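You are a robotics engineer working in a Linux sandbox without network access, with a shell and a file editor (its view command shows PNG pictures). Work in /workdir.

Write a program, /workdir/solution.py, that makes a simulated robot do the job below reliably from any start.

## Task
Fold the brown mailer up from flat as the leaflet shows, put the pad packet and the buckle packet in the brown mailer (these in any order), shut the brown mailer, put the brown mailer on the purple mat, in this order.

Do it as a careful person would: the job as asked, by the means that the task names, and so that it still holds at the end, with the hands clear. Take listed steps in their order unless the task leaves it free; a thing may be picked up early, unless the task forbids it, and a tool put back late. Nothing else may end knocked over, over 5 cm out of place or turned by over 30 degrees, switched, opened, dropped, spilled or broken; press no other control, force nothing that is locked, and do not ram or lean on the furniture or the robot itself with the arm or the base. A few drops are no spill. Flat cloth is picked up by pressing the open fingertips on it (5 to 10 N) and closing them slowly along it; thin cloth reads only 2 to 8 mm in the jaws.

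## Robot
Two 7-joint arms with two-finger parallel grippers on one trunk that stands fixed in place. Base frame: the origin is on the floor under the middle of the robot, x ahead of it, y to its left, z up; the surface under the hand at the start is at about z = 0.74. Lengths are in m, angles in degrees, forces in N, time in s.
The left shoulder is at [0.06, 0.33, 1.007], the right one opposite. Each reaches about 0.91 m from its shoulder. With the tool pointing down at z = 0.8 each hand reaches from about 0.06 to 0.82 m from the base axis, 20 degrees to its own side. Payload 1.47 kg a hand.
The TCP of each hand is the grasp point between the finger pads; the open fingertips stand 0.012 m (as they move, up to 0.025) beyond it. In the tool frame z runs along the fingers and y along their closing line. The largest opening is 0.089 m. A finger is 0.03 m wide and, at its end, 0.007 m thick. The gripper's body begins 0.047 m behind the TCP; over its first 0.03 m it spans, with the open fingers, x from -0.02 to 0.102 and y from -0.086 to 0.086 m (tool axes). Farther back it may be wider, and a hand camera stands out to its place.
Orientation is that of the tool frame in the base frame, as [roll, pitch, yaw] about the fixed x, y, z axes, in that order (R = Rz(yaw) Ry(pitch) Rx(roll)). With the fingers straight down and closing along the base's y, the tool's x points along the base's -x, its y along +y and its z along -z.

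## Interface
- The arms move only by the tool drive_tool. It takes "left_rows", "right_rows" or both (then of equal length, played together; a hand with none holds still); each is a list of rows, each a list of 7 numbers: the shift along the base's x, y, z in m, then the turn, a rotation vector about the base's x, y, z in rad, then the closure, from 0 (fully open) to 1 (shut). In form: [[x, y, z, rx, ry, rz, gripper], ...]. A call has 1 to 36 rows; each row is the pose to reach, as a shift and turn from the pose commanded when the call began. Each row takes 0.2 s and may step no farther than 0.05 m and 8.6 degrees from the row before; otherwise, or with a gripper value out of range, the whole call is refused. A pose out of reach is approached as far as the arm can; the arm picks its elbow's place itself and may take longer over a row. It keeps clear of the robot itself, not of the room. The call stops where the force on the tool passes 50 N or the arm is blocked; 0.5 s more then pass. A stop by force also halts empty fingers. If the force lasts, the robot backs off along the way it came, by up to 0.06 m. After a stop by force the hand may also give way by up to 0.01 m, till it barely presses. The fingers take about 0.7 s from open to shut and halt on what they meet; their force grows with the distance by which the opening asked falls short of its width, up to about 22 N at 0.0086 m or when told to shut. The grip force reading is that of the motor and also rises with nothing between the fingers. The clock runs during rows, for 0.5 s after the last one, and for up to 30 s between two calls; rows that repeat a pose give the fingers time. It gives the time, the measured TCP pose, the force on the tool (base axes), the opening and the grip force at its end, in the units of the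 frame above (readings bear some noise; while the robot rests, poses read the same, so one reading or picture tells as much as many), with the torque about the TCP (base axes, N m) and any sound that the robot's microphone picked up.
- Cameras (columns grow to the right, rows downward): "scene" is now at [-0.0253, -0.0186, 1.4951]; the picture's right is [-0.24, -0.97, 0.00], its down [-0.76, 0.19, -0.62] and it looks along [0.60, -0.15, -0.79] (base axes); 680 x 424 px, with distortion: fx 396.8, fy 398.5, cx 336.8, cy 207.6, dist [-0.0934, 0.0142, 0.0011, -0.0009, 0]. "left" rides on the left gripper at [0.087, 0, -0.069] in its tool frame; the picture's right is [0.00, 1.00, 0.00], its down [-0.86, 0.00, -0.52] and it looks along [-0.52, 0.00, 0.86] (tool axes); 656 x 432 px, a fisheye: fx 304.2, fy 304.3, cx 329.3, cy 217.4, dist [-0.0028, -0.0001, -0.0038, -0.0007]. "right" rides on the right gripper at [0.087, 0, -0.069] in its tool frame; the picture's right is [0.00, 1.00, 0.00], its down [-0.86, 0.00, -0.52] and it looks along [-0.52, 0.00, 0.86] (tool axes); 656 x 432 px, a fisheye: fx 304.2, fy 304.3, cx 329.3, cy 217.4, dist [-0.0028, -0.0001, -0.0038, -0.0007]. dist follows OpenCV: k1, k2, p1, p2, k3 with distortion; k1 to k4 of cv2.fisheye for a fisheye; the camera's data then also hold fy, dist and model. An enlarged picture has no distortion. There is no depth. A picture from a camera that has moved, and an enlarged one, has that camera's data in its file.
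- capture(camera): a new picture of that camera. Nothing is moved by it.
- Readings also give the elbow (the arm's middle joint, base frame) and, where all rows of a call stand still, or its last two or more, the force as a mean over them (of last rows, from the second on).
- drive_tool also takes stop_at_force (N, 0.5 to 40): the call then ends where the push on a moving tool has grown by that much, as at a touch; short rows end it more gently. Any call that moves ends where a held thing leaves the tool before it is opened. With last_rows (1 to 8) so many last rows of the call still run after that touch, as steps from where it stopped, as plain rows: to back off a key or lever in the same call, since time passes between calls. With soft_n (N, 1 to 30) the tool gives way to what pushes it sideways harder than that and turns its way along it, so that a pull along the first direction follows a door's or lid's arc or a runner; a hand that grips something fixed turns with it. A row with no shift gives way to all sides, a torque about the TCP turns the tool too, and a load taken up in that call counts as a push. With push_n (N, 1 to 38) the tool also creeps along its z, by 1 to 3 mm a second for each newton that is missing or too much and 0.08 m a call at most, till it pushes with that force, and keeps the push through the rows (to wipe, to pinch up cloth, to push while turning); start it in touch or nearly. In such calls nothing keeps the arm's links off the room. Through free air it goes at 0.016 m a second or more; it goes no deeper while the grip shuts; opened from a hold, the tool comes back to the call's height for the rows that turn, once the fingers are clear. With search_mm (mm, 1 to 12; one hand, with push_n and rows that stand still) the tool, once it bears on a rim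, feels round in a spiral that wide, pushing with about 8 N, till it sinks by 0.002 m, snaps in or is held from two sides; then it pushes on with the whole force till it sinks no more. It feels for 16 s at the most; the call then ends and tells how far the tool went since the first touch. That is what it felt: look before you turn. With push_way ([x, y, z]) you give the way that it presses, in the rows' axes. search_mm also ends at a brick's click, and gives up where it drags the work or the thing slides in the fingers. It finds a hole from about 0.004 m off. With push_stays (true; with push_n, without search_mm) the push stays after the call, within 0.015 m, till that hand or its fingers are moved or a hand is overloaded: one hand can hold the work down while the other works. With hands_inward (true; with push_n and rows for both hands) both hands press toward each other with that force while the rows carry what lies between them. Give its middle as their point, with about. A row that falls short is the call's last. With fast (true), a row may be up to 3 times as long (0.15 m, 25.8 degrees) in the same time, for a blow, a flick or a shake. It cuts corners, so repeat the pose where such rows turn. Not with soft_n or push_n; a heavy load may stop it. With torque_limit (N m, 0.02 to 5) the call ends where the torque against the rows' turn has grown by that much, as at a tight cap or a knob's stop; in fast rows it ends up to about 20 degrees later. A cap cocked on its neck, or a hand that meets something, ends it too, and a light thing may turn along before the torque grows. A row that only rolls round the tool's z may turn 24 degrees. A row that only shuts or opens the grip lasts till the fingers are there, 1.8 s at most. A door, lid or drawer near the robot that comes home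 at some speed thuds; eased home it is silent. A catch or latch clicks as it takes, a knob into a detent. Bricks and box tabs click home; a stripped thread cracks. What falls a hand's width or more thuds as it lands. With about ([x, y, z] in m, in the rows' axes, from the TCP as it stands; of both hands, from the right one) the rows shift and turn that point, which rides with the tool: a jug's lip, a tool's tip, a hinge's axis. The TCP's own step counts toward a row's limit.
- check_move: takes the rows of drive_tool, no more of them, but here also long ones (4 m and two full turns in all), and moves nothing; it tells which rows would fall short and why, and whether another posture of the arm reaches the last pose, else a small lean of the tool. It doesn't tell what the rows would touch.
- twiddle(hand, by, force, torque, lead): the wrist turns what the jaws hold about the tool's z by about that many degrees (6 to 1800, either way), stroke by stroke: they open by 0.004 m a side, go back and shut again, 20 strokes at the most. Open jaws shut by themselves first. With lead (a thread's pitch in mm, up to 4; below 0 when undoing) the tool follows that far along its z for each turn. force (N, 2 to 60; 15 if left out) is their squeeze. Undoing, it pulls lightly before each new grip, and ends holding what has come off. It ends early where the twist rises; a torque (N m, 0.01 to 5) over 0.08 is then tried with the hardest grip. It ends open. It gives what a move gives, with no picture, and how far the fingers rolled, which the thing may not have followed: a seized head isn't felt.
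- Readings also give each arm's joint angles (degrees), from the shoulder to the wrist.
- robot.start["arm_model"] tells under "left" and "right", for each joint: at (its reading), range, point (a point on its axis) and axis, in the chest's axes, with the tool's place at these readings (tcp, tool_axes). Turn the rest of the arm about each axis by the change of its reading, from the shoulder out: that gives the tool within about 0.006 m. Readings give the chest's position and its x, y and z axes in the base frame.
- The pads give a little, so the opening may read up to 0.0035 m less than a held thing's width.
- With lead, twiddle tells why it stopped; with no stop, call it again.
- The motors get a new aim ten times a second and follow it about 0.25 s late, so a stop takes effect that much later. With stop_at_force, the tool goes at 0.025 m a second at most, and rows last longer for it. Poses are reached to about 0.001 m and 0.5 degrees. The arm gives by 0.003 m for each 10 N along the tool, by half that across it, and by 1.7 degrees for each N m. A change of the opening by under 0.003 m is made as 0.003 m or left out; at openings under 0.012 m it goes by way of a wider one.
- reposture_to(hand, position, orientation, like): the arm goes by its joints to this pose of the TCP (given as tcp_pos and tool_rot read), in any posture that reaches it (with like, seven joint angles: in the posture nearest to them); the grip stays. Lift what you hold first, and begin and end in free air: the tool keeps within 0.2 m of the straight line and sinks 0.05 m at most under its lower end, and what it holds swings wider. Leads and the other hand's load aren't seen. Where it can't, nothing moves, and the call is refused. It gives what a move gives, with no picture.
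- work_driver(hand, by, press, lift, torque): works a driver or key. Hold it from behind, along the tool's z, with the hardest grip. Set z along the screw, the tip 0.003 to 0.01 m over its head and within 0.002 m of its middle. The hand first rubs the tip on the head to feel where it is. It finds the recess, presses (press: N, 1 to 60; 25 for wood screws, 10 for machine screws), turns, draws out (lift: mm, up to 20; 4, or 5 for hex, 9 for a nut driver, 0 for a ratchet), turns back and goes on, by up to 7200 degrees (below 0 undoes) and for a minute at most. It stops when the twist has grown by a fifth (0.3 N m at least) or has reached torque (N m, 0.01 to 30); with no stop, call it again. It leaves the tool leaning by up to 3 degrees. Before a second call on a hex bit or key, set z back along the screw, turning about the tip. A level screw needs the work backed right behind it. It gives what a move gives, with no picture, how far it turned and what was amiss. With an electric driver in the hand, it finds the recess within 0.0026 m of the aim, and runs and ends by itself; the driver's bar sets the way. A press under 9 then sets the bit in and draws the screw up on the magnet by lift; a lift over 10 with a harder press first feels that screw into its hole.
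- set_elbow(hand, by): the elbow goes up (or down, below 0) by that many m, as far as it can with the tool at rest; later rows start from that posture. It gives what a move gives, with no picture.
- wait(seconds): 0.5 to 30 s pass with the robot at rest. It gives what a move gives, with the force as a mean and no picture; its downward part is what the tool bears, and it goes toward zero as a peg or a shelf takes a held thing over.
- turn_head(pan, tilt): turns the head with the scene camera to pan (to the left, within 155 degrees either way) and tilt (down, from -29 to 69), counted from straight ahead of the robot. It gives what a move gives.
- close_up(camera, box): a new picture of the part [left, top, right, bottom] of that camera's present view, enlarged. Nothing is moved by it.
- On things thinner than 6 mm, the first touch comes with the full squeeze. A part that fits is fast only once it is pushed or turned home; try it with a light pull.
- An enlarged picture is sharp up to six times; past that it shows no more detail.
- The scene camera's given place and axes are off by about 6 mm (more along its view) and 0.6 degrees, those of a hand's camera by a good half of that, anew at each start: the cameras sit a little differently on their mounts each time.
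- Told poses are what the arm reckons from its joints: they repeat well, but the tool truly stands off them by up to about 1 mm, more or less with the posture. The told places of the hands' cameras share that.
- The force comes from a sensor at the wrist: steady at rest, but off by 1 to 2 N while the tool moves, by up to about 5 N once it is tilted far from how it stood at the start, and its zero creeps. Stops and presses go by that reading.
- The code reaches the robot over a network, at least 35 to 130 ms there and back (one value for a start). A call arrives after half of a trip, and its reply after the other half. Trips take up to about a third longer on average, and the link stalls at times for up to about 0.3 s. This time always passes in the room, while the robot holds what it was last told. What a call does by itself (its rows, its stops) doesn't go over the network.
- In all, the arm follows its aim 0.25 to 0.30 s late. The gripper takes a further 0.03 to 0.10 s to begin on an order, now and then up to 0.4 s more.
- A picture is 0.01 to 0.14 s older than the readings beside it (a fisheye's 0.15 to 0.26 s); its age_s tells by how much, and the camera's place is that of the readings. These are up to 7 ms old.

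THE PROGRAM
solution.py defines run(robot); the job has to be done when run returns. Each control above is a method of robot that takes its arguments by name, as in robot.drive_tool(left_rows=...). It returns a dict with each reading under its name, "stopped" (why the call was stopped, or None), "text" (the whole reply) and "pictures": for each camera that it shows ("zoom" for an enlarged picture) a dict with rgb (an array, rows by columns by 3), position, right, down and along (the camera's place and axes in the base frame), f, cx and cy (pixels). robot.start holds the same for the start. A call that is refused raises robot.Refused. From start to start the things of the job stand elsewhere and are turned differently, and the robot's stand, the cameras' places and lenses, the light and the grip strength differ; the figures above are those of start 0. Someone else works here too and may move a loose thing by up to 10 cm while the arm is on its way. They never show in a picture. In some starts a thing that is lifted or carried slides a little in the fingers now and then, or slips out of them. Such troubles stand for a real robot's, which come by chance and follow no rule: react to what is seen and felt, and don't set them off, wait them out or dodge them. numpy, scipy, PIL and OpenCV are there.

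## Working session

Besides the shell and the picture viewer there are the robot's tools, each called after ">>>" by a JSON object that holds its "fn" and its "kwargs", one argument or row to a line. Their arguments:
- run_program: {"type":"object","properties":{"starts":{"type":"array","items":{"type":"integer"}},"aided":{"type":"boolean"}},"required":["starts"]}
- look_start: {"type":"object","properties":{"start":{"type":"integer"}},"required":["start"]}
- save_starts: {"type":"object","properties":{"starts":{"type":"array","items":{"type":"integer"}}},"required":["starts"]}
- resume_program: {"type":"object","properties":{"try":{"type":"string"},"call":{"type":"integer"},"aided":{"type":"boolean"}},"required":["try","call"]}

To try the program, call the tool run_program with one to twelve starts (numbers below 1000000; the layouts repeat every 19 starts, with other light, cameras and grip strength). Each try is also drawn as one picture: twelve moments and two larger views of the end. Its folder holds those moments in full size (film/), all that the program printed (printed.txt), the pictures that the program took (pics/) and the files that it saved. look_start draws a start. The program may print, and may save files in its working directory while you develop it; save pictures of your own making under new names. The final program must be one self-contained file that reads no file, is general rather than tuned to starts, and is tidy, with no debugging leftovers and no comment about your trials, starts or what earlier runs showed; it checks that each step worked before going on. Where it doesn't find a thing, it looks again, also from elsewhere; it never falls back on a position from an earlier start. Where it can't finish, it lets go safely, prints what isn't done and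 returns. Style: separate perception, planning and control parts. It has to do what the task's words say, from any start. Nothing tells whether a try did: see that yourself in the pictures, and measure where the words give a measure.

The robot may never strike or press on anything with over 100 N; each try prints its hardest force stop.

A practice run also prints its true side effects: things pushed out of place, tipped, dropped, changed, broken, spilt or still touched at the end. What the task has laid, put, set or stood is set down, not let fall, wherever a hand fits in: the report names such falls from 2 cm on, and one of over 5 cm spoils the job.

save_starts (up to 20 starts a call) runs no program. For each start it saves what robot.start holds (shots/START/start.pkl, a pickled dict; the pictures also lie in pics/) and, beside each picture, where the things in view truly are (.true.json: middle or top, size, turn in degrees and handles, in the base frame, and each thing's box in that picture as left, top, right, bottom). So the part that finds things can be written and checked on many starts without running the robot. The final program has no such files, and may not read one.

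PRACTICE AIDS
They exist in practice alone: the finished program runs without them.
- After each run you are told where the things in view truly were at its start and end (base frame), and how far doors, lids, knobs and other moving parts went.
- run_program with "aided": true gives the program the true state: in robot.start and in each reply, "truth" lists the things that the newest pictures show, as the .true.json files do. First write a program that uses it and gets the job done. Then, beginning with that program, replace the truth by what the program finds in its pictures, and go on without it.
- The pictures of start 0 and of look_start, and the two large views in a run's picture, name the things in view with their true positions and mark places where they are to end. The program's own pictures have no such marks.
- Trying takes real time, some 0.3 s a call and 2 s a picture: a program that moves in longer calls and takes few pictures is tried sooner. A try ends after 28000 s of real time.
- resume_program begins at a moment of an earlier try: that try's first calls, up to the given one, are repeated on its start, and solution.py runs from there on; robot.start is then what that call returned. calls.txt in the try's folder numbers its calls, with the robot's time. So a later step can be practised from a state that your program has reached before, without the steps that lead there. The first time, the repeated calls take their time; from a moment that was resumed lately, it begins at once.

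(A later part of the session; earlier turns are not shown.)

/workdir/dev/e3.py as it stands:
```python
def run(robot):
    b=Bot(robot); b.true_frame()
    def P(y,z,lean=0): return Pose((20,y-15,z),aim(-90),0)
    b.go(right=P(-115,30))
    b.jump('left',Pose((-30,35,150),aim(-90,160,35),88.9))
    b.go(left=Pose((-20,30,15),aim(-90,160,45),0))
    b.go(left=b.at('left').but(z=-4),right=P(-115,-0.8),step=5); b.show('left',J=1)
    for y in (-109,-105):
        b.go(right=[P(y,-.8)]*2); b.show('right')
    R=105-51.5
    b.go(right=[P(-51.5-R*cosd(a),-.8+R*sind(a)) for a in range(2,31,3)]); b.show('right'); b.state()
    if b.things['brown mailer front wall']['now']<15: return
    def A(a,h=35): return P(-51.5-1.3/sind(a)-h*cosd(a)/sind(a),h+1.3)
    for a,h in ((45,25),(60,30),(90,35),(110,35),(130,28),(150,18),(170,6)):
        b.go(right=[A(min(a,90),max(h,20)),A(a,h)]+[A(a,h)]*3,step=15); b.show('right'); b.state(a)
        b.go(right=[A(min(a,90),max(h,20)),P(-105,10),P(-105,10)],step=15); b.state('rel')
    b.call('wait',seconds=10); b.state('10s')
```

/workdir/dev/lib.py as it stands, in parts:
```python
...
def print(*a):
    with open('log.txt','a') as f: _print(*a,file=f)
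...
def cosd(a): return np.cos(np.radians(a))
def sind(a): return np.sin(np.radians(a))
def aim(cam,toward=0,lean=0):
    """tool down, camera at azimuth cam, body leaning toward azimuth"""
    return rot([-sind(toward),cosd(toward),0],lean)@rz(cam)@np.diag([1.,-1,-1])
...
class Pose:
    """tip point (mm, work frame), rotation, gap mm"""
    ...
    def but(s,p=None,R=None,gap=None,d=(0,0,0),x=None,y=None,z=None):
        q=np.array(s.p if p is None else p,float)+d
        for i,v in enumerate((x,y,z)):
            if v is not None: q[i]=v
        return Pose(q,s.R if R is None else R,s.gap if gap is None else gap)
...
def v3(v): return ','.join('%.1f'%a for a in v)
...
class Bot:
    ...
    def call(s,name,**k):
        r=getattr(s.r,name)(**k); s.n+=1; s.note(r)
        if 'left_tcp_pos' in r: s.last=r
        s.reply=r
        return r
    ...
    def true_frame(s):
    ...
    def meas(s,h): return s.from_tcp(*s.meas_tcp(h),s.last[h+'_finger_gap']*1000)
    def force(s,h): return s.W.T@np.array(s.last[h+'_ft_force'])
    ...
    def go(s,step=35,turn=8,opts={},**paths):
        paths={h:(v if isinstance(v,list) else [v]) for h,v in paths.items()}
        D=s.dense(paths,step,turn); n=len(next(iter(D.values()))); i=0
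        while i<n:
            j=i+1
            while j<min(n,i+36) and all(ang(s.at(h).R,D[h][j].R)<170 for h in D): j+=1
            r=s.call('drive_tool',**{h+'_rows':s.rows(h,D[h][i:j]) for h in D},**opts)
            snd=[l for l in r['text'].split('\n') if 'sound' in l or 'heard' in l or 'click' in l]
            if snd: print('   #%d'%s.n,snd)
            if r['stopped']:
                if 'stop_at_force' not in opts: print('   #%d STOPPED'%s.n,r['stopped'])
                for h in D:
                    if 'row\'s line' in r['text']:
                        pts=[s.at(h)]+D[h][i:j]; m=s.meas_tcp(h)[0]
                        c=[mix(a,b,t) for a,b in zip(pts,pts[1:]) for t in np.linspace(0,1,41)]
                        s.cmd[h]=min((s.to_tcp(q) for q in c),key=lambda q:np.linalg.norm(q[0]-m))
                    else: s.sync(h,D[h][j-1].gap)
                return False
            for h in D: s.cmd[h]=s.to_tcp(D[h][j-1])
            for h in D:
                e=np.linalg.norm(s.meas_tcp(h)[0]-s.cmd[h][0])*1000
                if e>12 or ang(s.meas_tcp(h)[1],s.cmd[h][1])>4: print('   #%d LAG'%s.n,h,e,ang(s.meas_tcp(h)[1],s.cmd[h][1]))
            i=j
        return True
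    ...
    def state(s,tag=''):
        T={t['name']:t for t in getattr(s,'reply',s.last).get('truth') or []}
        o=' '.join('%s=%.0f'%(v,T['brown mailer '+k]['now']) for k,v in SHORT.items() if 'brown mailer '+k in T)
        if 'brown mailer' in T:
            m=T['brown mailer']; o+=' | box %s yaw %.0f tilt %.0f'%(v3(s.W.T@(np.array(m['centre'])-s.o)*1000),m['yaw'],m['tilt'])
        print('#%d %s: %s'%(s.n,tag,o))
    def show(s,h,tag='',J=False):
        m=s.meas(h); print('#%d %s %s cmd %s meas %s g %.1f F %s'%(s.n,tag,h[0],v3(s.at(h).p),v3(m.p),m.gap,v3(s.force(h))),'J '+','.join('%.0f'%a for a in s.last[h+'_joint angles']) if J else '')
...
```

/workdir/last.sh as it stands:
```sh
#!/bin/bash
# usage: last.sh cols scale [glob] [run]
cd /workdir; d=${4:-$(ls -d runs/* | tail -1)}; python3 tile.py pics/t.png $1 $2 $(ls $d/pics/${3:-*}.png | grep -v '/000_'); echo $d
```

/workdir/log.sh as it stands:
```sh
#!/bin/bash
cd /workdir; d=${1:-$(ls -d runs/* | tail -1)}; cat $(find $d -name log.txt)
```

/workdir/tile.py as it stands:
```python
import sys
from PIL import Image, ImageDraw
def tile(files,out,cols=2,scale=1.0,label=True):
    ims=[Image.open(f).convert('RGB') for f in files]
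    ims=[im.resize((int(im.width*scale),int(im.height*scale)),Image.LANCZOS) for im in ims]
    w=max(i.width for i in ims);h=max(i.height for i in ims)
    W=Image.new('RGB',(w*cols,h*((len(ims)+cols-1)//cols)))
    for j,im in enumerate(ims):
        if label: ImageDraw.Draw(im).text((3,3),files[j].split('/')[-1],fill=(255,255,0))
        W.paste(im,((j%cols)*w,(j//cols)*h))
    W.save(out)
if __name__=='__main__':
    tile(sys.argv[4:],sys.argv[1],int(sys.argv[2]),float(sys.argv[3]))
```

>>> {"fn": "run_program", "kwargs": {
  "starts": [10],
  "aided": true
}}

```text
start 10: the program ran to its end; ended at 15 s after 7 calls; force stops 0; side effects: spares box is still touched; picture: runs/008_start10/film.png
truly, at the start (base frame, m): brown mailer middle [0.483, 0.019, 0.741], turned -103.0 degrees; pad packet middle [0.728, 0.32, 0.748], turned -75.0 degrees; brown mailer inside top [0.486, 0.018, 0.743], turned -103.0 degrees; buckle packet middle [0.71, 0.427, 0.748], turned -177.0 degrees; purple mat top [0.57, -0.35, 0.742], turned -90.0 degrees; brown mailer right wall top middle [0.449, -0.126, 0.741], turned to -0.0 degrees (shut 90.0, open 0.0); brown mailer right outer wall middle [0.456, -0.095, 0.741], turned to -0.0 degrees (shut 90.0, open 0.0); brown mailer right inner wall middle [0.441, -0.156, 0.741], turned to -0.0 degrees (shut 90.0, open 0.0); brown mailer right front ear middle [0.382, -0.068, 0.741], turned to -0.0 degrees (shut 90.0, open 0.0); brown mailer right back ear middle [0.535, -0.104, 0.741], turned to 0.0 degrees (shut 90.0, open 0.0); brown mailer front wall middle [0.405, 0.037, 0.741], turned to 0.0 degrees (shut 90.0, open 0.0); brown mailer back wall middle [0.561, 0.0, 0.741], turned to -0.0 degrees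 (shut 90.0, open 0.0); brown mailer right lid wing middle [0.615, -0.113, 0.741], turned to 0.0 degrees (shut 90.0, open 0.0); lamp box middle [0.46, 0.771, 0.761], turned -3.0 degrees; brown mailer lid middle [0.637, -0.017, 0.741], turned to -0.0 degrees (shut 90.0, open 0.0); pad box middle [0.46, 0.859, 0.756], turned -2.0 degrees
truly, at the end (base frame, m): brown mailer middle [0.485, 0.018, 0.741], turned -103.0 degrees; pad packet middle [0.728, 0.32, 0.748], turned -75.0 degrees; brown mailer inside top [0.489, 0.017, 0.743], turned -103.0 degrees; buckle packet middle [0.71, 0.427, 0.748], turned -177.0 degrees; purple mat top [0.57, -0.35, 0.742], turned -90.0 degrees; brown mailer back wall middle [0.563, -0.001, 0.742], turned to 0.3 degrees (shut 90.0, open 0.0); brown mailer front wall middle [0.407, 0.036, 0.742], turned to 1.0 degrees (shut 90.0, open 0.0); brown mailer left back ear middle [0.586, 0.104, 0.742], turned to 0.1 degrees (shut 90.0, open 0.0); brown mailer left outer wall middle [0.512, 0.132, 0.742], turned to 0.2 degrees (shut 90.0, open 0.0); brown mailer right front ear middle [0.384, -0.069, 0.742], turned to -0.0 degrees (shut 90.0, open 0.0); brown mailer left wall top middle [0.519, 0.163, 0.742], turned to -0.0 degrees (shut 90.0, open 0.0); brown mailer lid middle [0.639, -0.018, 0.742], turned to 0.1 degrees (shut 90.0, open 0.0); brown mailer left front ear middle [0.433, 0.14, 0.742], turned to -0.0 degrees (shut 90.0, open 0.0); brown mailer left lid wing middle [0.662, 0.077, 0.742], turned to 0.0 degrees (shut 90.0, open 0.0); brown mailer left inner wall middle [0.526, 0.193, 0.742], turned to -0.0 degrees (shut 90.0, open 0.0); brown mailer right back ear middle [0.537, -0.105, 0.742], turned to 0.0 degrees (shut 90.0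, open 0.0)
truly, parts that move: brown mailer right wall top turns from 90 (shut) to 0 (open) degrees: -0 at the start, -0 to -0 on the way, -0 at the end; brown mailer right outer wall turns from 90 (shut) to 0 (open) degrees: -0 at the start, -0 to -0 on the way, -0 at the end; brown mailer right inner wall turns from 90 (shut) to 0 (open) degrees: -0 at the start, -0 to -0 on the way, -0 at the end; brown mailer right front ear turns from 90 (shut) to 0 (open) degrees: -0 at the start, -0 to -0 on the way, -0 at the end; brown mailer right back ear turns from 90 (shut) to 0 (open) degrees: 0 at the start, 0 to 0 on the way, 0 at the end; brown mailer front wall turns from 90 (shut) to 0 (open) degrees: 0 at the start, 0 to 1 on the way, 1 at the end; brown mailer back wall turns from 90 (shut) to 0 (open) degrees: -0 at the start, -0 to 0.3 on the way, 0.3 at the end; brown mailer right lid wing turns from 90 (shut) to 0 (open) degrees: 0 at the start, 0 to 0 on the way, 0 at the end
```

```bash
cd /workdir; ./log.sh | sed 's/ B=.*|/ |/'
```

```text
frame 0.4826 0.0187 -103.18
#4  l cmd -20.0,30.0,-4.0 meas -19.4,31.7,7.2 g 0.0 F -2.6,-7.9,21.3 J 52,56,-50,94,79,92,141
#5  r cmd 20.0,-124.0,-0.8 meas 19.8,-124.5,-0.3 g 0.0 F 0.0,0.0,-0.1 
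#6  r cmd 20.0,-120.0,-0.8 meas 20.0,-122.3,-0.5 g 0.0 F 0.5,-2.9,2.6 
#7  r cmd 20.0,-113.3,25.1 meas 20.4,-113.9,25.4 g 0.0 F 0.1,0.2,-0.2 
#7 : F=1 | box 0.1,2.5,1.0 yaw -103 tilt 0
```

```bash
cd /workdir/dev; python3 - <<'E'
s=open('e3.py').read()
s=s.replace("""    for y in (-109,-105):
        b.go(right=[P(y,-.8)]*2); b.show('right')
    R=105-51.5
""","""    for y in (-105,-103,-102,-101,-100,-99):
        b.go(right=[P(y,-1.5)]*2); b.show('right')
        if b.force('right')[1]<-6: break
    R=-y-51.5
""").replace("b.go(right=[P(-51.5-R*cosd(a),-.8+R*sind(a)) for a in range(2,31,3)])","b.go(right=[P(-51.5-(R+a/10)*cosd(a),-.8+57*sind(a)) for a in range(2,31,3)])")
open('e3.py','w').write(s)
E
./mk e3.py
```

```text
(no output)
```

>>> {"fn": "run_program", "kwargs": {
  "starts": [10],
  "aided": true
}}

```text
start 10: the program ran to its end; ended at 16 s after 8 calls; force stops 0; side effects: spares box is still touched; spares box front is still touched; picture: runs/009_start10/film.png
truly, at the start (base frame, m): brown mailer middle [0.483, 0.019, 0.741], turned -103.0 degrees; pad packet middle [0.728, 0.32, 0.748], turned -75.0 degrees; brown mailer inside top [0.486, 0.018, 0.743], turned -103.0 degrees; buckle packet middle [0.71, 0.427, 0.748], turned -177.0 degrees; purple mat top [0.57, -0.35, 0.742], turned -90.0 degrees; brown mailer right wall top middle [0.449, -0.126, 0.741], turned to -0.0 degrees (shut 90.0, open 0.0); brown mailer right outer wall middle [0.456, -0.095, 0.741], turned to -0.0 degrees (shut 90.0, open 0.0); brown mailer right inner wall middle [0.441, -0.156, 0.741], turned to -0.0 degrees (shut 90.0, open 0.0); brown mailer right front ear middle [0.382, -0.068, 0.741], turned to -0.0 degrees (shut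 90.0, open 0.0); brown mailer right back ear middle [0.535, -0.104, 0.741], turned to 0.0 degrees (shut 90.0, open 0.0); brown mailer front wall middle [0.405, 0.037, 0.741], turned to 0.0 degrees (shut 90.0, open 0.0); brown mailer back wall middle [0.561, 0.0, 0.741], turned to -0.0 degrees (shut 90.0, open 0.0); brown mailer right lid wing middle [0.615, -0.113, 0.741], turned to 0.0 degrees (shut 90.0, open 0.0); lamp box middle [0.46, 0.771, 0.761], turned -3.0 degrees; brown mailer lid middle [0.637, -0.017, 0.741], turned to -0.0 degrees (shut 90.0, open 0.0); pad box middle [0.46, 0.859, 0.756], turned -2.0 degrees
truly, at the end (base frame, m): brown mailer middle [0.487, 0.017, 0.746], turned -103.0 degrees; pad packet middle [0.728, 0.32, 0.748], turned -75.0 degrees; brown mailer inside top [0.491, 0.016, 0.747], turned -103.0 degrees; buckle packet middle [0.71, 0.427, 0.748], turned -177.0 degrees; purple mat top [0.57, -0.35, 0.742], turned -90.0 degrees; brown mailer front wall middle [0.41, 0.035, 0.757], turned to 8.3 degrees (shut 90.0, open 0.0); brown mailer back wall middle [0.565, -0.001, 0.741], turned to 5.3 degrees (shut 90.0, open 0.0); brown mailer left back ear middle [0.587, 0.104, 0.741], turned to 0.1 degrees (shut 90.0, open 0.0); brown mailer left outer wall middle [0.513, 0.131, 0.747], turned to 0.8 degrees (shut 90.0, open 0.0); brown mailer right front ear middle [0.387, -0.07, 0.757], turned to 0.0 degrees (shut 90.0, open 0.0); brown mailer left wall top middle [0.52, 0.162, 0.747], turned to -0.0 degrees (shut 90.0, open 0.0); brown mailer lid middle [0.641, -0.018, 0.742], turned to -0.0 degrees (shut 90.0, open 0.0); brown mailer left front ear middle [0.435, 0.139, 0.757], turned to 0.0 degrees (shut 90.0, open 0.0); brown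 mailer left lid wing middle [0.663, 0.077, 0.742], turned to 0.0 degrees (shut 90.0, open 0.0); brown mailer left inner wall middle [0.527, 0.192, 0.747], turned to -0.0 degrees (shut 90.0, open 0.0); brown mailer right back ear middle [0.539, -0.105, 0.742], turned to 0.0 degrees (shut 90.0, open 0.0)
truly, parts that move: brown mailer right wall top turns from 90 (shut) to 0 (open) degrees: -0 at the start, -0 to -0 on the way, -0 at the end; brown mailer right outer wall turns from 90 (shut) to 0 (open) degrees: -0 at the start, -0 to -0 on the way, -0 at the end; brown mailer right inner wall turns from 90 (shut) to 0 (open) degrees: -0 at the start, -0 to -0 on the way, -0 at the end; brown mailer right front ear turns from 90 (shut) to 0 (open) degrees: -0 at the start, -0 to -0 on the way, 0 at the end; brown mailer right back ear turns from 90 (shut) to 0 (open) degrees: 0 at the start, 0 to 0 on the way, 0 at the end; brown mailer front wall turns from 90 (shut) to 0 (open) degrees: 0 at the start, 0 to 8.3 on the way, 8.3 at the end; brown mailer back wall turns from 90 (shut) to 0 (open) degrees: -0 at the start, -0 to 5.3 on the way, 5.3 at the end; brown mailer right lid wing turns from 90 (shut) to 0 (open) degrees: 0 at the start, 0 to 0 on the way, 0 at the end
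```

```bash
cd /workdir; ./log.sh | sed 's/ B=.*|/ |/'
```

```text
frame 0.4826 0.0187 -103.18
#4  l cmd -20.0,30.0,-4.0 meas -19.2,31.4,7.2 g 0.0 F -2.6,-8.1,20.8 J 52,56,-50,94,79,92,141
#5  r cmd 20.0,-120.0,-1.5 meas 20.5,-122.0,-0.4 g 0.0 F 0.8,-3.6,3.6 
#6  r cmd 20.0,-118.0,-1.5 meas 20.2,-121.2,-0.6 g 0.0 F 1.4,-5.5,4.5 
#7  r cmd 20.0,-117.0,-1.5 meas 20.1,-120.9,-0.6 g 0.0 F 1.6,-6.1,4.7 
#8  r cmd 20.0,-113.2,26.8 meas 21.6,-117.2,24.6 g 0.0 F 0.2,-4.6,-1.4 
#8 : F=8 | box 0.7,4.7,6.0 yaw -103 tilt 5
```

```bash
cd /workdir/dev; sed -i 's/Pose((-20,30,15)/Pose((-28,0,15)/' e3.py; ./mk e3.py
```

```text
(no output)
```

>>> {"fn": "run_program", "kwargs": {
  "starts": [10],
  "aided": true
}}

```text
start 10: the program ran to its end; ended at 15 s after 8 calls; force stops 0; side effects: spares box is still touched; picture: runs/010_start10/film.png
truly, at the start (base frame, m): brown mailer middle [0.483, 0.019, 0.741], turned -103.0 degrees; pad packet middle [0.728, 0.32, 0.748], turned -75.0 degrees; brown mailer inside top [0.486, 0.018, 0.743], turned -103.0 degrees; buckle packet middle [0.71, 0.427, 0.748], turned -177.0 degrees; purple mat top [0.57, -0.35, 0.742], turned -90.0 degrees; brown mailer right wall top middle [0.449, -0.126, 0.741], turned to -0.0 degrees (shut 90.0, open 0.0); brown mailer right outer wall middle [0.456, -0.095, 0.741], turned to -0.0 degrees (shut 90.0, open 0.0); brown mailer right inner wall middle [0.441, -0.156, 0.741], turned to -0.0 degrees (shut 90.0, open 0.0); brown mailer right front ear middle [0.382, -0.068, 0.741], turned to -0.0 degrees (shut 90.0, open 0.0); brown mailer right back ear middle [0.535, -0.104, 0.741], turned to 0.0 degrees (shut 90.0, open 0.0); brown mailer front wall middle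 [0.405, 0.037, 0.741], turned to 0.0 degrees (shut 90.0, open 0.0); brown mailer back wall middle [0.561, 0.0, 0.741], turned to -0.0 degrees (shut 90.0, open 0.0); brown mailer right lid wing middle [0.615, -0.113, 0.741], turned to 0.0 degrees (shut 90.0, open 0.0); lamp box middle [0.46, 0.771, 0.761], turned -3.0 degrees; brown mailer lid middle [0.637, -0.017, 0.741], turned to -0.0 degrees (shut 90.0, open 0.0); pad box middle [0.46, 0.859, 0.756], turned -2.0 degrees
truly, at the end (base frame, m): brown mailer middle [0.486, 0.018, 0.741], turned -103.0 degrees; pad packet middle [0.728, 0.32, 0.748], turned -75.0 degrees; brown mailer inside top [0.49, 0.017, 0.743], turned -103.0 degrees; buckle packet middle [0.71, 0.427, 0.748], turned -177.0 degrees; purple mat top [0.57, -0.35, 0.742], turned -90.0 degrees; brown mailer front wall middle [0.408, 0.035, 0.742], turned to 0.3 degrees (shut 90.0, open 0.0); brown mailer left outer wall middle [0.512, 0.132, 0.742], turned to 0.3 degrees (shut 90.0, open 0.0); brown mailer back wall middle [0.564, 0.0, 0.742], turned to 0.0 degrees (shut 90.0, open 0.0); brown mailer left back ear middle [0.586, 0.105, 0.742], turned to 0.0 degrees (shut 90.0, open 0.0); brown mailer left wall top middle [0.519, 0.163, 0.742], turned to -0.0 degrees (shut 90.0, open 0.0); brown mailer left front ear middle [0.433, 0.14, 0.742], turned to 0.0 degrees (shut 90.0, open 0.0); brown mailer right front ear middle [0.386, -0.07, 0.742], turned to 0.0 degrees (shut 90.0, open 0.0); brown mailer left inner wall middle [0.525, 0.193, 0.742], turned to -0.0 degrees (shut 90.0, open 0.0); brown mailer lid middle [0.641, -0.017, 0.742], turned to -0.0 degrees (shut 90.0, open 0.0); brown mailer right outer wall middle [0.46, -0.096, 0.742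], turned to 0.1 degrees (shut 90.0, open 0.0); brown mailer left lid wing middle [0.662, 0.078, 0.742], turned to -0.0 degrees (shut 90.0, open 0.0)
truly, parts that move: brown mailer right wall top turns from 90 (shut) to 0 (open) degrees: -0 at the start, -0 to -0 on the way, -0 at the end; brown mailer right outer wall turns from 90 (shut) to 0 (open) degrees: -0 at the start, -0 to 0.1 on the way, 0.1 at the end; brown mailer right inner wall turns from 90 (shut) to 0 (open) degrees: -0 at the start, -0 to -0 on the way, -0 at the end; brown mailer right front ear turns from 90 (shut) to 0 (open) degrees: -0 at the start, -0 to -0 on the way, 0 at the end; brown mailer right back ear turns from 90 (shut) to 0 (open) degrees: 0 at the start, 0 to 0 on the way, 0 at the end; brown mailer front wall turns from 90 (shut) to 0 (open) degrees: 0 at the start, 0 to 0.3 on the way, 0.3 at the end; brown mailer back wall turns from 90 (shut) to 0 (open) degrees: -0 at the start, -0 to 0.1 on the way, 0 at the end; brown mailer right lid wing turns from 90 (shut) to 0 (open) degrees: 0 at the start, 0 to 0 on the way, 0 at the end
```

```bash
cd /workdir; ./log.sh | sed 's/ B=.*|/ |/'
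```

```text
frame 0.4826 0.0187 -103.18
#4  l cmd -28.0,-0.0,-4.0 meas -28.8,1.0,7.3 g 0.0 F -2.1,-9.1,22.9 J 56,53,-52,102,78,91,138
#5  r cmd 20.0,-120.0,-1.5 meas 19.8,-122.3,-0.6 g 0.0 F -0.2,-3.2,2.8 
#6  r cmd 20.0,-118.0,-1.5 meas 20.0,-121.6,-0.5 g 0.0 F 0.2,-5.5,3.9 
#7  r cmd 20.0,-117.0,-1.5 meas 19.9,-121.5,-0.5 g 0.0 F 1.9,-6.3,4.7 
#8  r cmd 20.0,-113.2,26.8 meas 20.0,-113.3,26.8 g 0.0 F -0.1,0.3,-0.1 
#8 : F=0 | box -0.1,3.5,1.0 yaw -103 tilt 0
```

```bash
cd /workdir/dev; cat >> lib.py <<'E'
def span(a,c,cam):
    """pad tip edges at points a and c; camera toward azimuth cam"""
    a=np.array(a,float);c=np.array(c,float);y=c-a;g=np.linalg.norm(y);y/=g
    x=np.array([cosd(cam),sind(cam),0.]);x-=y*(x@y);x/=np.linalg.norm(x);z=np.cross(x,y)
    if z[2]>0: y=-y;z=-z
    return Pose((a+c)/2,np.stack([x,y,z],1),g)
E
cat > e3.py <<'E'
def run(robot):
    b=Bot(robot); b.true_frame()
    X=30
    def S(r,a,zi=-2,dz=-2): return span((X,-47,zi),(X,-51.5-r*cosd(a),dz+r*sind(a)),180)
    b.go(right=[S(62,0,0,-2.6).but(d=(0,0,30)),S(62,0,0,-2.6).but(d=(0,0,8))])
    b.go(right=[S(62,0,-2,-4.6)]*2,step=4); b.show('right',J=1); b.state()
    b.go(right=[S(53,0,-2,-4.6)]*3,step=4); b.show('right'); b.state(); print(b.last['right_grip_force'])
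    for A in (range(2,11,2),range(14,31,4),range(35,46,5)):
        b.go(right=[S(53,a,-2,-4.6) for a in A]); b.show('right'); b.state(); print(b.last['right_grip_force'])
    b.call('capture',camera='right')
    if b.things['brown mailer front wall']['now']<15: return
    b.go(right=[S(70,45)]*3); b.show('right'); b.state('rel')
    def G(a,g,h=25): return Pose((X,-51.5-h*cosd(a),1.3+h*sind(a)),aim(180,90,a-90),g)
    b.go(right=[S(70,30).but(d=(0,0,5)),G(40,70,25).but(d=(0,0,10))]); b.state()
    b.go(right=[G(40,30),G(40,10),G(40,0),G(40,0)]); b.show('right'); b.state()
    for a in (60,90,120,140):
        b.go(right=[G(a,0)]*3,turn=4); b.show('right'); b.state(a); print(b.last['right_torque'])
        b.go(right=[G(a-15,50)]*4); b.state('rel')
        b.call('wait',seconds=4); b.state('4s')
        b.go(right=[G(a-15,0)]*3)
    b.go(right=[G(120,50)]*3);b.go(right=[G(120,50,100)]); b.state()
    b.call('wait',seconds=20); b.state('20s')
E
./mk e3.py
```

```text
(no output)
```

>>> {"fn": "run_program", "kwargs": {
  "starts": [10],
  "aided": true
}}

```text
start 10: the program ran to its end; ended at 12 s after 7 calls; force stops 0; side effects: spares box is still touched; picture: runs/011_start10/film.png
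truly, at the start (base frame, m): brown mailer middle [0.483, 0.019, 0.741], turned -103.0 degrees; pad packet middle [0.728, 0.32, 0.748], turned -75.0 degrees; brown mailer inside top [0.486, 0.018, 0.743], turned -103.0 degrees; buckle packet middle [0.71, 0.427, 0.748], turned -177.0 degrees; purple mat top [0.57, -0.35, 0.742], turned -90.0 degrees; brown mailer right wall top middle [0.449, -0.126, 0.741], turned to -0.0 degrees (shut 90.0, open 0.0); brown mailer right outer wall middle [0.456, -0.095, 0.741], turned to -0.0 degrees (shut 90.0, open 0.0); brown mailer right inner wall middle [0.441, -0.156, 0.741], turned to -0.0 degrees (shut 90.0, open 0.0); brown mailer right front ear middle [0.382, -0.068, 0.741], turned to -0.0 degrees (shut 90.0, open 0.0); brown mailer right back ear middle [0.535, -0.104, 0.741], turned to 0.0 degrees (shut 90.0, open 0.0); brown mailer front wall middle [0.405, 0.037, 0.741], turned to 0.0 degrees (shut 90.0, open 0.0); brown mailer back wall middle [0.561, 0.0, 0.741], turned to -0.0 degrees (shut 90.0, open 0.0); brown mailer right lid wing middle [0.615, -0.113, 0.741], turned to 0.0 degrees (shut 90.0, open 0.0); lamp box middle [0.46, 0.771, 0.761], turned -3.0 degrees; brown mailer lid middle [0.637, -0.017, 0.741], turned to -0.0 degrees (shut 90.0, open 0.0); pad box middle [0.46, 0.859, 0.756], turned -2.0 degrees
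truly, at the end (base frame, m): brown mailer middle [0.481, 0.019, 0.741], turned -103.0 degrees; pad packet middle [0.728, 0.32, 0.748], turned -75.0 degrees; brown mailer inside top [0.485, 0.018, 0.743], turned -103.0 degrees; buckle packet middle [0.71, 0.427, 0.748], turned -177.0 degrees; purple mat top [0.57, -0.35, 0.742], turned -90.0 degrees; brown mailer front wall middle [0.404, 0.037, 0.742], turned to 0.8 degrees (shut 90.0, open 0.0); brown mailer right front ear middle [0.381, -0.068, 0.742], turned to 0.0 degrees (shut 90.0, open 0.0); brown mailer right outer wall middle [0.455, -0.095, 0.742], turned to 0.0 degrees (shut 90.0, open 0.0); brown mailer right wall top middle [0.448, -0.126, 0.742], turned to -0.0 degrees (shut 90.0, open 0.0); brown mailer back wall middle [0.56, 0.001, 0.742], turned to -0.0 degrees (shut 90.0, open 0.0); brown mailer left front ear middle [0.429, 0.141, 0.742], turned to 0.0 degrees (shut 90.0, open 0.0); brown mailer right back ear middle [0.534, -0.103, 0.742], turned to 0.0 degrees (shut 90.0, open 0.0); brown mailer left outer wall middle [0.508, 0.133, 0.742], turned to 0.0 degrees (shut 90.0, open 0.0); brown mailer right inner wall middle [0.441, -0.156, 0.742], turned to -0.0 degrees (shut 90.0, open 0.0); brown mailer left wall top middle [0.515, 0.164, 0.742], turned to -0.0 degrees (shut 90.0, open 0.0); brown mailer left back ear middle [0.582, 0.106, 0.742], turned to 0.0 degrees (shut 90.0, open 0.0)
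truly, parts that move: brown mailer right wall top turns from 90 (shut) to 0 (open) degrees: -0 at the start, -0 to -0 on the way, -0 at the end; brown mailer right outer wall turns from 90 (shut) to 0 (open) degrees: -0 at the start, -0 to -0 on the way, 0 at the end; brown mailer right inner wall turns from 90 (shut) to 0 (open) degrees: -0 at the start, -0 to -0 on the way, -0 at the end; brown mailer right front ear turns from 90 (shut) to 0 (open) degrees: -0 at the start, -0 to -0 on the way, 0 at the end; brown mailer right back ear turns from 90 (shut) to 0 (open) degrees: 0 at the start, 0 to 0 on the way, 0 at the end; brown mailer front wall turns from 90 (shut) to 0 (open) degrees: 0 at the start, 0 to 0.8 on the way, 0.8 at the end; brown mailer back wall turns from 90 (shut) to 0 (open) degrees: -0 at the start, -0 to -0 on the way, -0 at the end; brown mailer right lid wing turns from 90 (shut) to 0 (open) degrees: 0 at the start, 0 to 0 on the way, 0 at the end
```

```bash
cd /workdir; ./log.sh | sed 's/ B=.*|/ |/'
```

```text
frame 0.4826 0.0187 -103.18
#2  r cmd 30.0,-80.2,-3.3 meas 29.8,-79.8,1.1 g 67.2 F 2.9,-1.3,8.6 J 47,21,-1,128,-3,30,-29
#2 : F=0 | box -0.4,0.4,1.0 yaw -103 tilt 0
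#3  r cmd 30.0,-75.8,-3.3 meas 28.3,-77.7,1.2 g 58.8 F 0.7,-4.4,8.5 
#3 : F=0 | box -0.6,1.3,2.0 yaw -103 tilt 0
4.1
   #4 STOPPED stopped in row 5 (right hand): the held thing left the tool; the commanded pose is now the measured one
#4  r cmd 28.2,-72.9,5.3 meas 28.1,-72.9,5.1 g 55.9 F 0.2,-0.7,1.7 
#4 : F=1 | box -1.1,3.3,1.0 yaw -103 tilt 0
0.1
#5  r cmd 30.0,-72.2,10.0 meas 29.8,-70.3,11.1 g 56.9 F -0.4,1.6,2.9 
#5 : F=1 | box -0.4,0.4,1.0 yaw -103 tilt 0
0.3
#6  r cmd 30.0,-68.0,15.4 meas 30.1,-66.6,16.2 g 54.4 F 0.1,1.2,3.0 
#6 : F=1 | box 0.1,-1.6,1.0 yaw -103 tilt 0
0.1
```

```bash
cd /workdir/dev; python3 - <<'E'
s=open('e3.py').read()
a=s.index("    b.go(right=[S(62,0,-2,-4.6)]*2");c=s.index("    b.call('capture'")
s=s[:a]+"""    def sh(t=''):
        b.show('right',t); b.state(); print('   grip',b.last['right_grip_force'],'torque',v3(1000*b.W.T@b.last['right_torque']),'z axis',v3(b.meas('right').R[:,2]*57.3))
    b.go(right=[S(62,0,-8,-11.5)]*2,step=4); sh()
    b.go(right=[S(48,0,-8,-11.5)]*3,step=4); sh()
    b.call('close_up',camera='right',box=[200,170,460,330])
    for A in (range(1,5,1),range(6,11,2),range(14,31,4),range(35,46,5)):
        ok=b.go(right=[S(48,a,-8,-11.5) for a in A]); sh()
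        if not ok: break
"""+s[c:]
open('e3.py','w').write(s)
E
./mk e3.py
```

```text
(no output)
```

>>> {"fn": "run_program", "kwargs": {
  "starts": [10],
  "aided": true
}}

```text
start 10: the program ran to its end; ended at 88 s after 31 calls; force stops 0; side effects: none; picture: runs/012_start10/film.png
truly, at the start (base frame, m): brown mailer middle [0.483, 0.019, 0.741], turned -103.0 degrees; pad packet middle [0.728, 0.32, 0.748], turned -75.0 degrees; brown mailer inside top [0.486, 0.018, 0.743], turned -103.0 degrees; buckle packet middle [0.71, 0.427, 0.748], turned -177.0 degrees; purple mat top [0.57, -0.35, 0.742], turned -90.0 degrees; brown mailer right wall top middle [0.449, -0.126, 0.741], turned to -0.0 degrees (shut 90.0, open 0.0); brown mailer right outer wall middle [0.456, -0.095, 0.741], turned to -0.0 degrees (shut 90.0, open 0.0); brown mailer right inner wall middle [0.441, -0.156, 0.741], turned to -0.0 degrees (shut 90.0, open 0.0); brown mailer right front ear middle [0.382, -0.068, 0.741], turned to -0.0 degrees (shut 90.0, open 0.0); brown mailer right back ear middle [0.535, -0.104, 0.741], turned to 0.0 degrees (shut 90.0, open 0.0); brown mailer front wall middle [0.405, 0.037, 0.741], turned to 0.0 degrees (shut 90.0, open 0.0); brown mailer back wall middle [0.561, 0.0, 0.741], turned to -0.0 degrees (shut 90.0, open 0.0); brown mailer right lid wing middle [0.615, -0.113, 0.741], turned to 0.0 degrees (shut 90.0, open 0.0); lamp box middle [0.46, 0.771, 0.761], turned -3.0 degrees; brown mailer lid middle [0.637, -0.017, 0.741], turned to -0.0 degrees (shut 90.0, open 0.0); pad box middle [0.46, 0.859, 0.756], turned -2.0 degrees
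truly, at the end (base frame, m): brown mailer middle [0.52, 0.008, 0.742], turned -103.0 degrees; pad packet middle [0.728, 0.32, 0.748], turned -75.0 degrees; brown mailer inside top [0.524, 0.007, 0.743], turned -103.0 degrees; buckle packet middle [0.71, 0.427, 0.748], turned -177.0 degrees; purple mat top [0.57, -0.35, 0.742], turned -90.0 degrees; brown mailer front wall middle [0.443, 0.026, 0.748], turned to 13.1 degrees (shut 90.0, open 0.0); brown mailer right front ear middle [0.42, -0.079, 0.748], turned to 0.1 degrees (shut 90.0, open 0.0); brown mailer right outer wall middle [0.494, -0.106, 0.742], turned to 0.0 degrees (shut 90.0, open 0.0); brown mailer back wall middle [0.598, -0.01, 0.742], turned to -0.0 degrees (shut 90.0, open 0.0); brown mailer right wall top middle [0.487, -0.137, 0.742], turned to -0.0 degrees (shut 90.0, open 0.0); brown mailer right back ear middle [0.573, -0.114, 0.742], turned to 0.3 degrees (shut 90.0, open 0.0); brown mailer left front ear middle [0.468, 0.13, 0.748], turned to 0.0 degrees (shut 90.0, open 0.0); brown mailer left outer wall middle [0.546, 0.122, 0.742], turned to 0.0 degrees (shut 90.0, open 0.0); brown mailer right inner wall middle [0.48, -0.167, 0.742], turned to -0.0 degrees (shut 90.0, open 0.0); brown mailer left back ear middle [0.621, 0.095, 0.742], turned to 0.2 degrees (shut 90.0, open 0.0); brown mailer left wall top middle [0.553, 0.153, 0.742], turned to -0.0 degrees (shut 90.0, open 0.0)
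truly, parts that move: brown mailer right wall top turns from 90 (shut) to 0 (open) degrees: -0 at the start, -0 to -0 on the way, -0 at the end; brown mailer right outer wall turns from 90 (shut) to 0 (open) degrees: -0 at the start, -0 to 0.3 on the way, 0 at the end; brown mailer right inner wall turns from 90 (shut) to 0 (open) degrees: -0 at the start, -0 to -0 on the way, -0 at the end; brown mailer right front ear turns from 90 (shut) to 0 (open) degrees: -0 at the start, -0 to 0.1 on the way, 0.1 at the end; brown mailer right back ear turns from 90 (shut) to 0 (open) degrees: 0 at the start, 0 to 0.3 on the way, 0.3 at the end; brown mailer front wall turns from 90 (shut) to 0 (open) degrees: 0 at the start, 0 to 38.8 on the way, 13.1 at the end; brown mailer back wall turns from 90 (shut) to 0 (open) degrees: -0 at the start, -0 to 0.2 on the way, -0 at the end; brown mailer right lid wing turns from 90 (shut) to 0 (open) degrees: 0 at the start, 0 to 0 on the way, 0 at the end
```

```bash
cd /workdir; ./log.sh | sed 's/ B=.*|/ |/'; ./last.sh 2 1
```

```text
frame 0.4826 0.0187 -103.18
#2  r cmd 30.0,-80.2,-9.8 meas 29.5,-80.7,0.7 g 69.6 F 8.9,-4.6,22.2 
#2 : F=0 | box -0.4,0.4,1.0 yaw -103 tilt 0
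   grip 8.9 torque -449.7,-228.6,50.0 z axis -0.1,2.4,-57.2
   #3 LAG right 12.26356937785456 1.3834949569125936
#3  r cmd 30.0,-73.2,-9.8 meas 26.3,-79.2,1.1 g 55.2 F 4.1,-11.0,21.9 
#3 : F=0 | box -2.8,1.9,1.0 yaw -103 tilt 0
   grip 9.9 torque -729.2,-263.2,0.0 z axis -0.2,2.5,-57.2
#5  r cmd 30.0,-73.2,-8.1 meas 25.4,-74.0,1.0 g 55.6 F 0.1,-5.5,15.5 
#5 : F=0 | box -3.9,6.7,2.0 yaw -103 tilt 0
   grip 11.2 torque 307.3,-215.6,-60.0 z axis -0.4,1.2,-57.3
#6  r cmd 30.0,-72.9,-5.6 meas 25.4,-72.7,3.8 g 55.2 F 1.8,-4.4,16.1 
#6 : F=6 | box -3.4,8.9,1.0 yaw -103 tilt 0
   grip 11.2 torque 440.2,-81.8,-40.0 z axis -0.3,-3.9,-57.2
#7  r cmd 30.0,-70.0,2.3 meas 25.2,-69.0,12.8 g 54.8 F 1.9,-4.9,19.6 
#7 : F=24 | box -3.6,9.9,1.0 yaw -103 tilt 0
   grip 16.0 torque 474.0,-94.4,180.0 z axis -0.3,-22.3,-52.8
   #8 LAG right 12.638488306795338 1.1305319221201213
#8  r cmd 30.0,-66.2,7.2 meas 25.3,-65.4,19.5 g 54.8 F 0.9,-5.2,23.3 
#8 : F=39 | box -3.6,9.9,1.0 yaw -103 tilt 0
   grip 15.4 torque 251.3,-64.4,120.0 z axis -0.2,-34.8,-45.5
#10  r cmd 30.0,-74.0,22.7 meas 29.2,-74.0,23.6 g 73.6 F 0.2,0.7,2.6 
#10 rel: F=15 | box -0.3,4.5,1.0 yaw -103 tilt 0
#11 : F=15 | box -0.5,5.5,2.0 yaw -103 tilt 0
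#12  r cmd 30.0,-70.7,17.4 meas 30.0,-70.1,17.9 g 5.6 F 0.1,0.5,3.6 
#12 : F=23 | box -0.0,25.1,1.0 yaw -103 tilt 0
#13  r cmd 30.0,-64.0,23.0 meas 29.0,-64.0,24.4 g 6.7 F -0.7,-1.1,4.6 
#13 60: F=32 | box -0.9,29.0,1.0 yaw -103 tilt 0
[-0.29, -0.2, -0.07]
#14 rel: F=16 | box 1.4,36.7,2.0 yaw -103 tilt 0
#15 4s: F=16 | box 1.4,36.7,2.0 yaw -103 tilt 0
#17  r cmd 30.0,-51.5,26.3 meas 29.9,-51.4,26.1 g 0.0 F -0.1,0.4,0.0 
#17 90: F=15 | box 1.2,37.7,1.0 yaw -103 tilt 0
[0.01, 0.06, 0.01]
#18 rel: F=15 | box 1.2,37.7,1.0 yaw -103 tilt 0
#19 4s: F=15 | box 1.2,37.7,1.0 yaw -103 tilt 0
#21  r cmd 30.0,-39.0,23.0 meas 29.7,-38.7,23.2 g 0.0 F -0.2,0.3,-0.3 
#21 120: F=15 | box 1.2,37.7,1.0 yaw -103 tilt 0
[-0.02, 0.08, 0.01]
#22 rel: F=15 | box 1.2,37.7,1.0 yaw -103 tilt 0
#23 4s: F=15 | box 1.2,37.7,1.0 yaw -103 tilt 0
#25  r cmd 30.0,-32.3,17.4 meas 29.9,-31.7,17.2 g 0.0 F -0.2,0.4,-0.4 
#25 140: F=15 | box 1.2,37.7,1.0 yaw -103 tilt 0
[-0.02, 0.1, 0.01]
#26 rel: F=13 | box 1.9,38.9,2.0 yaw -103 tilt 0
#27 4s: F=13 | box 1.9,38.9,2.0 yaw -103 tilt 0
#30 : F=13 | box 1.9,38.9,2.0 yaw -103 tilt 0
#31 20s: F=13 | box 1.9,38.9,2.0 yaw -103 tilt 0
runs/012_start10
```

View /workdir/pics/t.png

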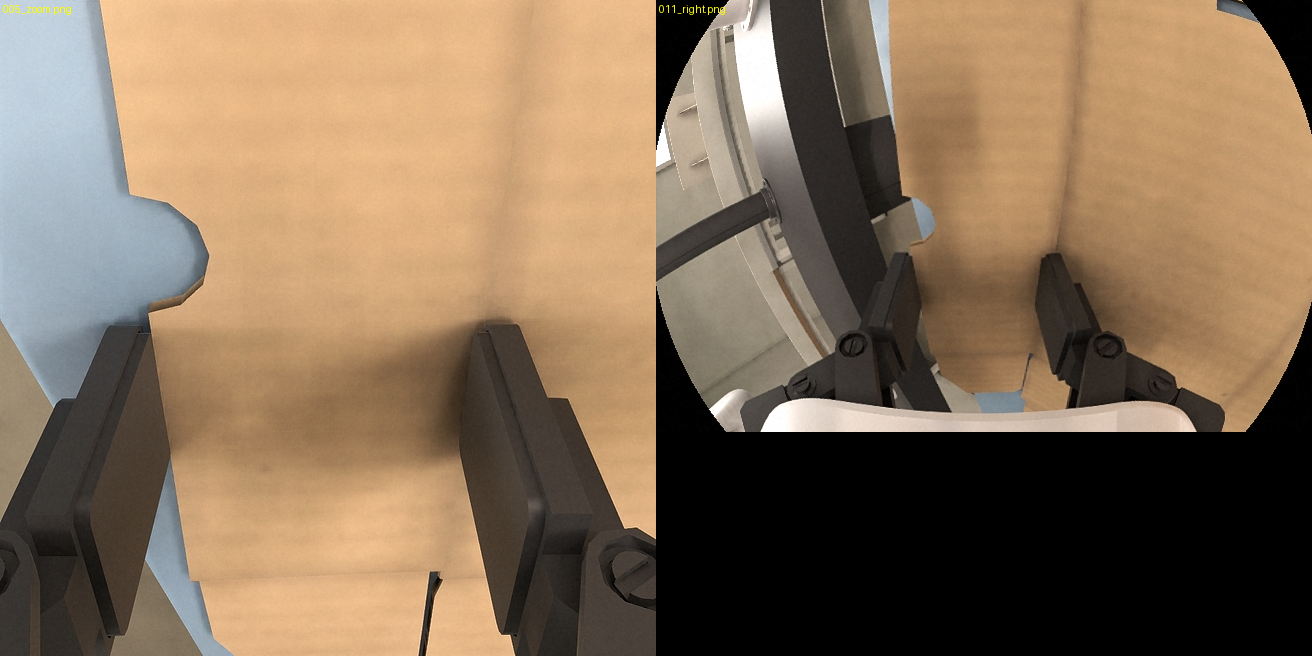

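```bash
cd /workdir/dev; sed -i "s/if e>12 or/if e>15 or/" lib.py; cat > e4.py <<'E'
def run(robot):
    b=Bot(robot); b.true_frame()
    X=29
    def S(g,a,zi=-4,y=-49): return span((X,y,zi+6*sind(max(a,0))),(X,y-g*cosd(a),zi+6*sind(max(a,0))+g*sind(a)),180)
    def sh(t=''):
        b.show('right',t); b.state(); print('   grip',b.last['right_grip_force'],'torque',v3(1000*b.W.T@b.last['right_torque']),'z axis',v3(b.meas('right').R[:,2]*57.3))
    b.go(right=[S(45,40)]*2); sh()
    b.go(right=[S(45,a) for a in (44,48,50)]); sh()
    for k in range(4):
        b.go(right=[S(68,50)]*2+[S(68,a) for a in range(50,-1,-5)]); sh('rel')
        b.go(right=[S(g,0) for g in (64,60,57,54,51,48,45,42)]); sh('shut')
        g=b.meas('right').gap
        while g>6 and b.last['right_grip_force']<8:
            b.go(right=[S(max(g-d,0),0) for d in (3,6,9,12)]); sh('more'); g=b.meas('right').gap
        if g<8: break
        b.go(right=[S(g,a).but(gap=g-6) for a in range(0,51,5)]); sh('lean')
    def G(a,g,h=25): return Pose((X,-51.5-h*cosd(a),1.3+h*sind(a)),aim(180,90,a-90),g)
    b.true_frame()
    b.go(right=[G(90,30,3)]*3+[G(90,30),G(90,10),G(90,0),G(90,0)]); sh()
    for a in (95,120,145):
        b.go(right=[G(t,0) for t in np.linspace(90,a,10)]); sh(a)
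        b.go(right=[G(a-25,60)]*4); b.state('rel')
        b.call('wait',seconds=4); b.state('4s')
        if a<145: b.go(right=[G(90,60)]+[G(90,0)]*3)
    b.go(right=[G(120,60,100)]); b.state()
    b.call('wait',seconds=20); b.state('20s')
E
./mk e4.py
```

```text
(no output)
```

>>> {"fn": "resume_program", "kwargs": {
  "try": "012_start10",
  "call": 8,
  "aided": true
}}

```text
start 10: the program ran to its end; ended at 101 s after 24 calls; force stops 0; side effects: none; picture: runs/013_start10/film.png
truly, at the start (base frame, m): brown mailer middle [0.483, 0.019, 0.741], turned -103.0 degrees; pad packet middle [0.728, 0.32, 0.748], turned -75.0 degrees; brown mailer inside top [0.486, 0.018, 0.743], turned -103.0 degrees; buckle packet middle [0.71, 0.427, 0.748], turned -177.0 degrees; purple mat top [0.57, -0.35, 0.742], turned -90.0 degrees; brown mailer right wall top middle [0.449, -0.126, 0.741], turned to -0.0 degrees (shut 90.0, open 0.0); brown mailer right outer wall middle [0.456, -0.095, 0.741], turned to -0.0 degrees (shut 90.0, open 0.0); brown mailer right inner wall middle [0.441, -0.156, 0.741], turned to -0.0 degrees (shut 90.0, open 0.0); brown mailer right front ear middle [0.382, -0.068, 0.741], turned to -0.0 degrees (shut 90.0, open 0.0); brown mailer right back ear middle [0.535, -0.104, 0.741], turned to 0.0 degrees (shut 90.0, open 0.0); brown mailer front wall middle [0.405, 0.037, 0.741], turned to 0.0 degrees (shut 90.0, open 0.0); brown mailer back wall middle [0.561, 0.0, 0.741], turned to -0.0 degrees (shut 90.0, open 0.0); brown mailer right lid wing middle [0.615, -0.113, 0.741], turned to 0.0 degrees (shut 90.0, open 0.0); lamp box middle [0.46, 0.771, 0.761], turned -3.0 degrees; brown mailer lid middle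 [0.637, -0.017, 0.741], turned to -0.0 degrees (shut 90.0, open 0.0); pad box middle [0.46, 0.859, 0.756], turned -2.0 degrees
truly, at the end (base frame, m): brown mailer middle [0.585, -0.003, 0.748], turned -104.0 degrees; pad packet middle [0.728, 0.32, 0.748], turned -75.0 degrees; brown mailer inside top [0.588, -0.004, 0.75], turned -104.0 degrees; buckle packet middle [0.71, 0.427, 0.748], turned -177.0 degrees; purple mat top [0.57, -0.35, 0.742], turned -90.0 degrees; brown mailer front wall middle [0.509, 0.017, 0.75], turned to 25.1 degrees (shut 90.0, open 0.0); brown mailer right front ear middle [0.483, -0.087, 0.75], turned to 0.1 degrees (shut 90.0, open 0.0); brown mailer right outer wall middle [0.555, -0.116, 0.748], turned to 1.1 degrees (shut 90.0, open 0.0); brown mailer left front ear middle [0.537, 0.121, 0.75], turned to 0.0 degrees (shut 90.0, open 0.0); brown mailer right wall top middle [0.547, -0.147, 0.749], turned to -0.0 degrees (shut 90.0, open 0.0); brown mailer back wall middle [0.662, -0.022, 0.758], turned to -0.5 degrees (shut 90.0, open 0.0); brown mailer left outer wall middle [0.614, 0.111, 0.748], turned to 0.5 degrees (shut 90.0, open 0.0); brown mailer right inner wall middle [0.54, -0.177, 0.75], turned to -0.0 degrees (shut 90.0, open 0.0); brown mailer right back ear middle [0.633, -0.126, 0.757], turned to 0.0 degrees (shut 90.0, open 0.0); brown mailer left wall top middle [0.622, 0.142, 0.749], turned to -0.0 degrees (shut 90.0, open 0.0); brown mailer left back ear middle [0.687, 0.082, 0.758], turned to 0.4 degrees (shut 90.0, open 0.0)
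truly, parts that move: brown mailer right wall top turns from 90 (shut) to 0 (open) degrees: -0 at the start, -0 to -0 on the way, -0 at the end; brown mailer right outer wall turns from 90 (shut) to 0 (open) degrees: -0 at the start, -0 to 1.1 on the way, 1.1 at the end; brown mailer right inner wall turns from 90 (shut) to 0 (open) degrees: -0 at the start, -0 to -0 on the way, -0 at the end; brown mailer right front ear turns from 90 (shut) to 0 (open) degrees: -0 at the start, -0 to 0.1 on the way, 0.1 at the end; brown mailer right back ear turns from 90 (shut) to 0 (open) degrees: 0 at the start, 0 to 0 on the way, 0 at the end; brown mailer front wall turns from 90 (shut) to 0 (open) degrees: 0 at the start, 0 to 88.4 on the way, 25.1 at the end; brown mailer back wall turns from 90 (shut) to 0 (open) degrees: -0 at the start, -1.1 to 5.1 on the way, -0.5 at the end; brown mailer right lid wing turns from 90 (shut) to 0 (open) degrees: 0 at the start, 0 to 0 on the way, 0 at the end
```

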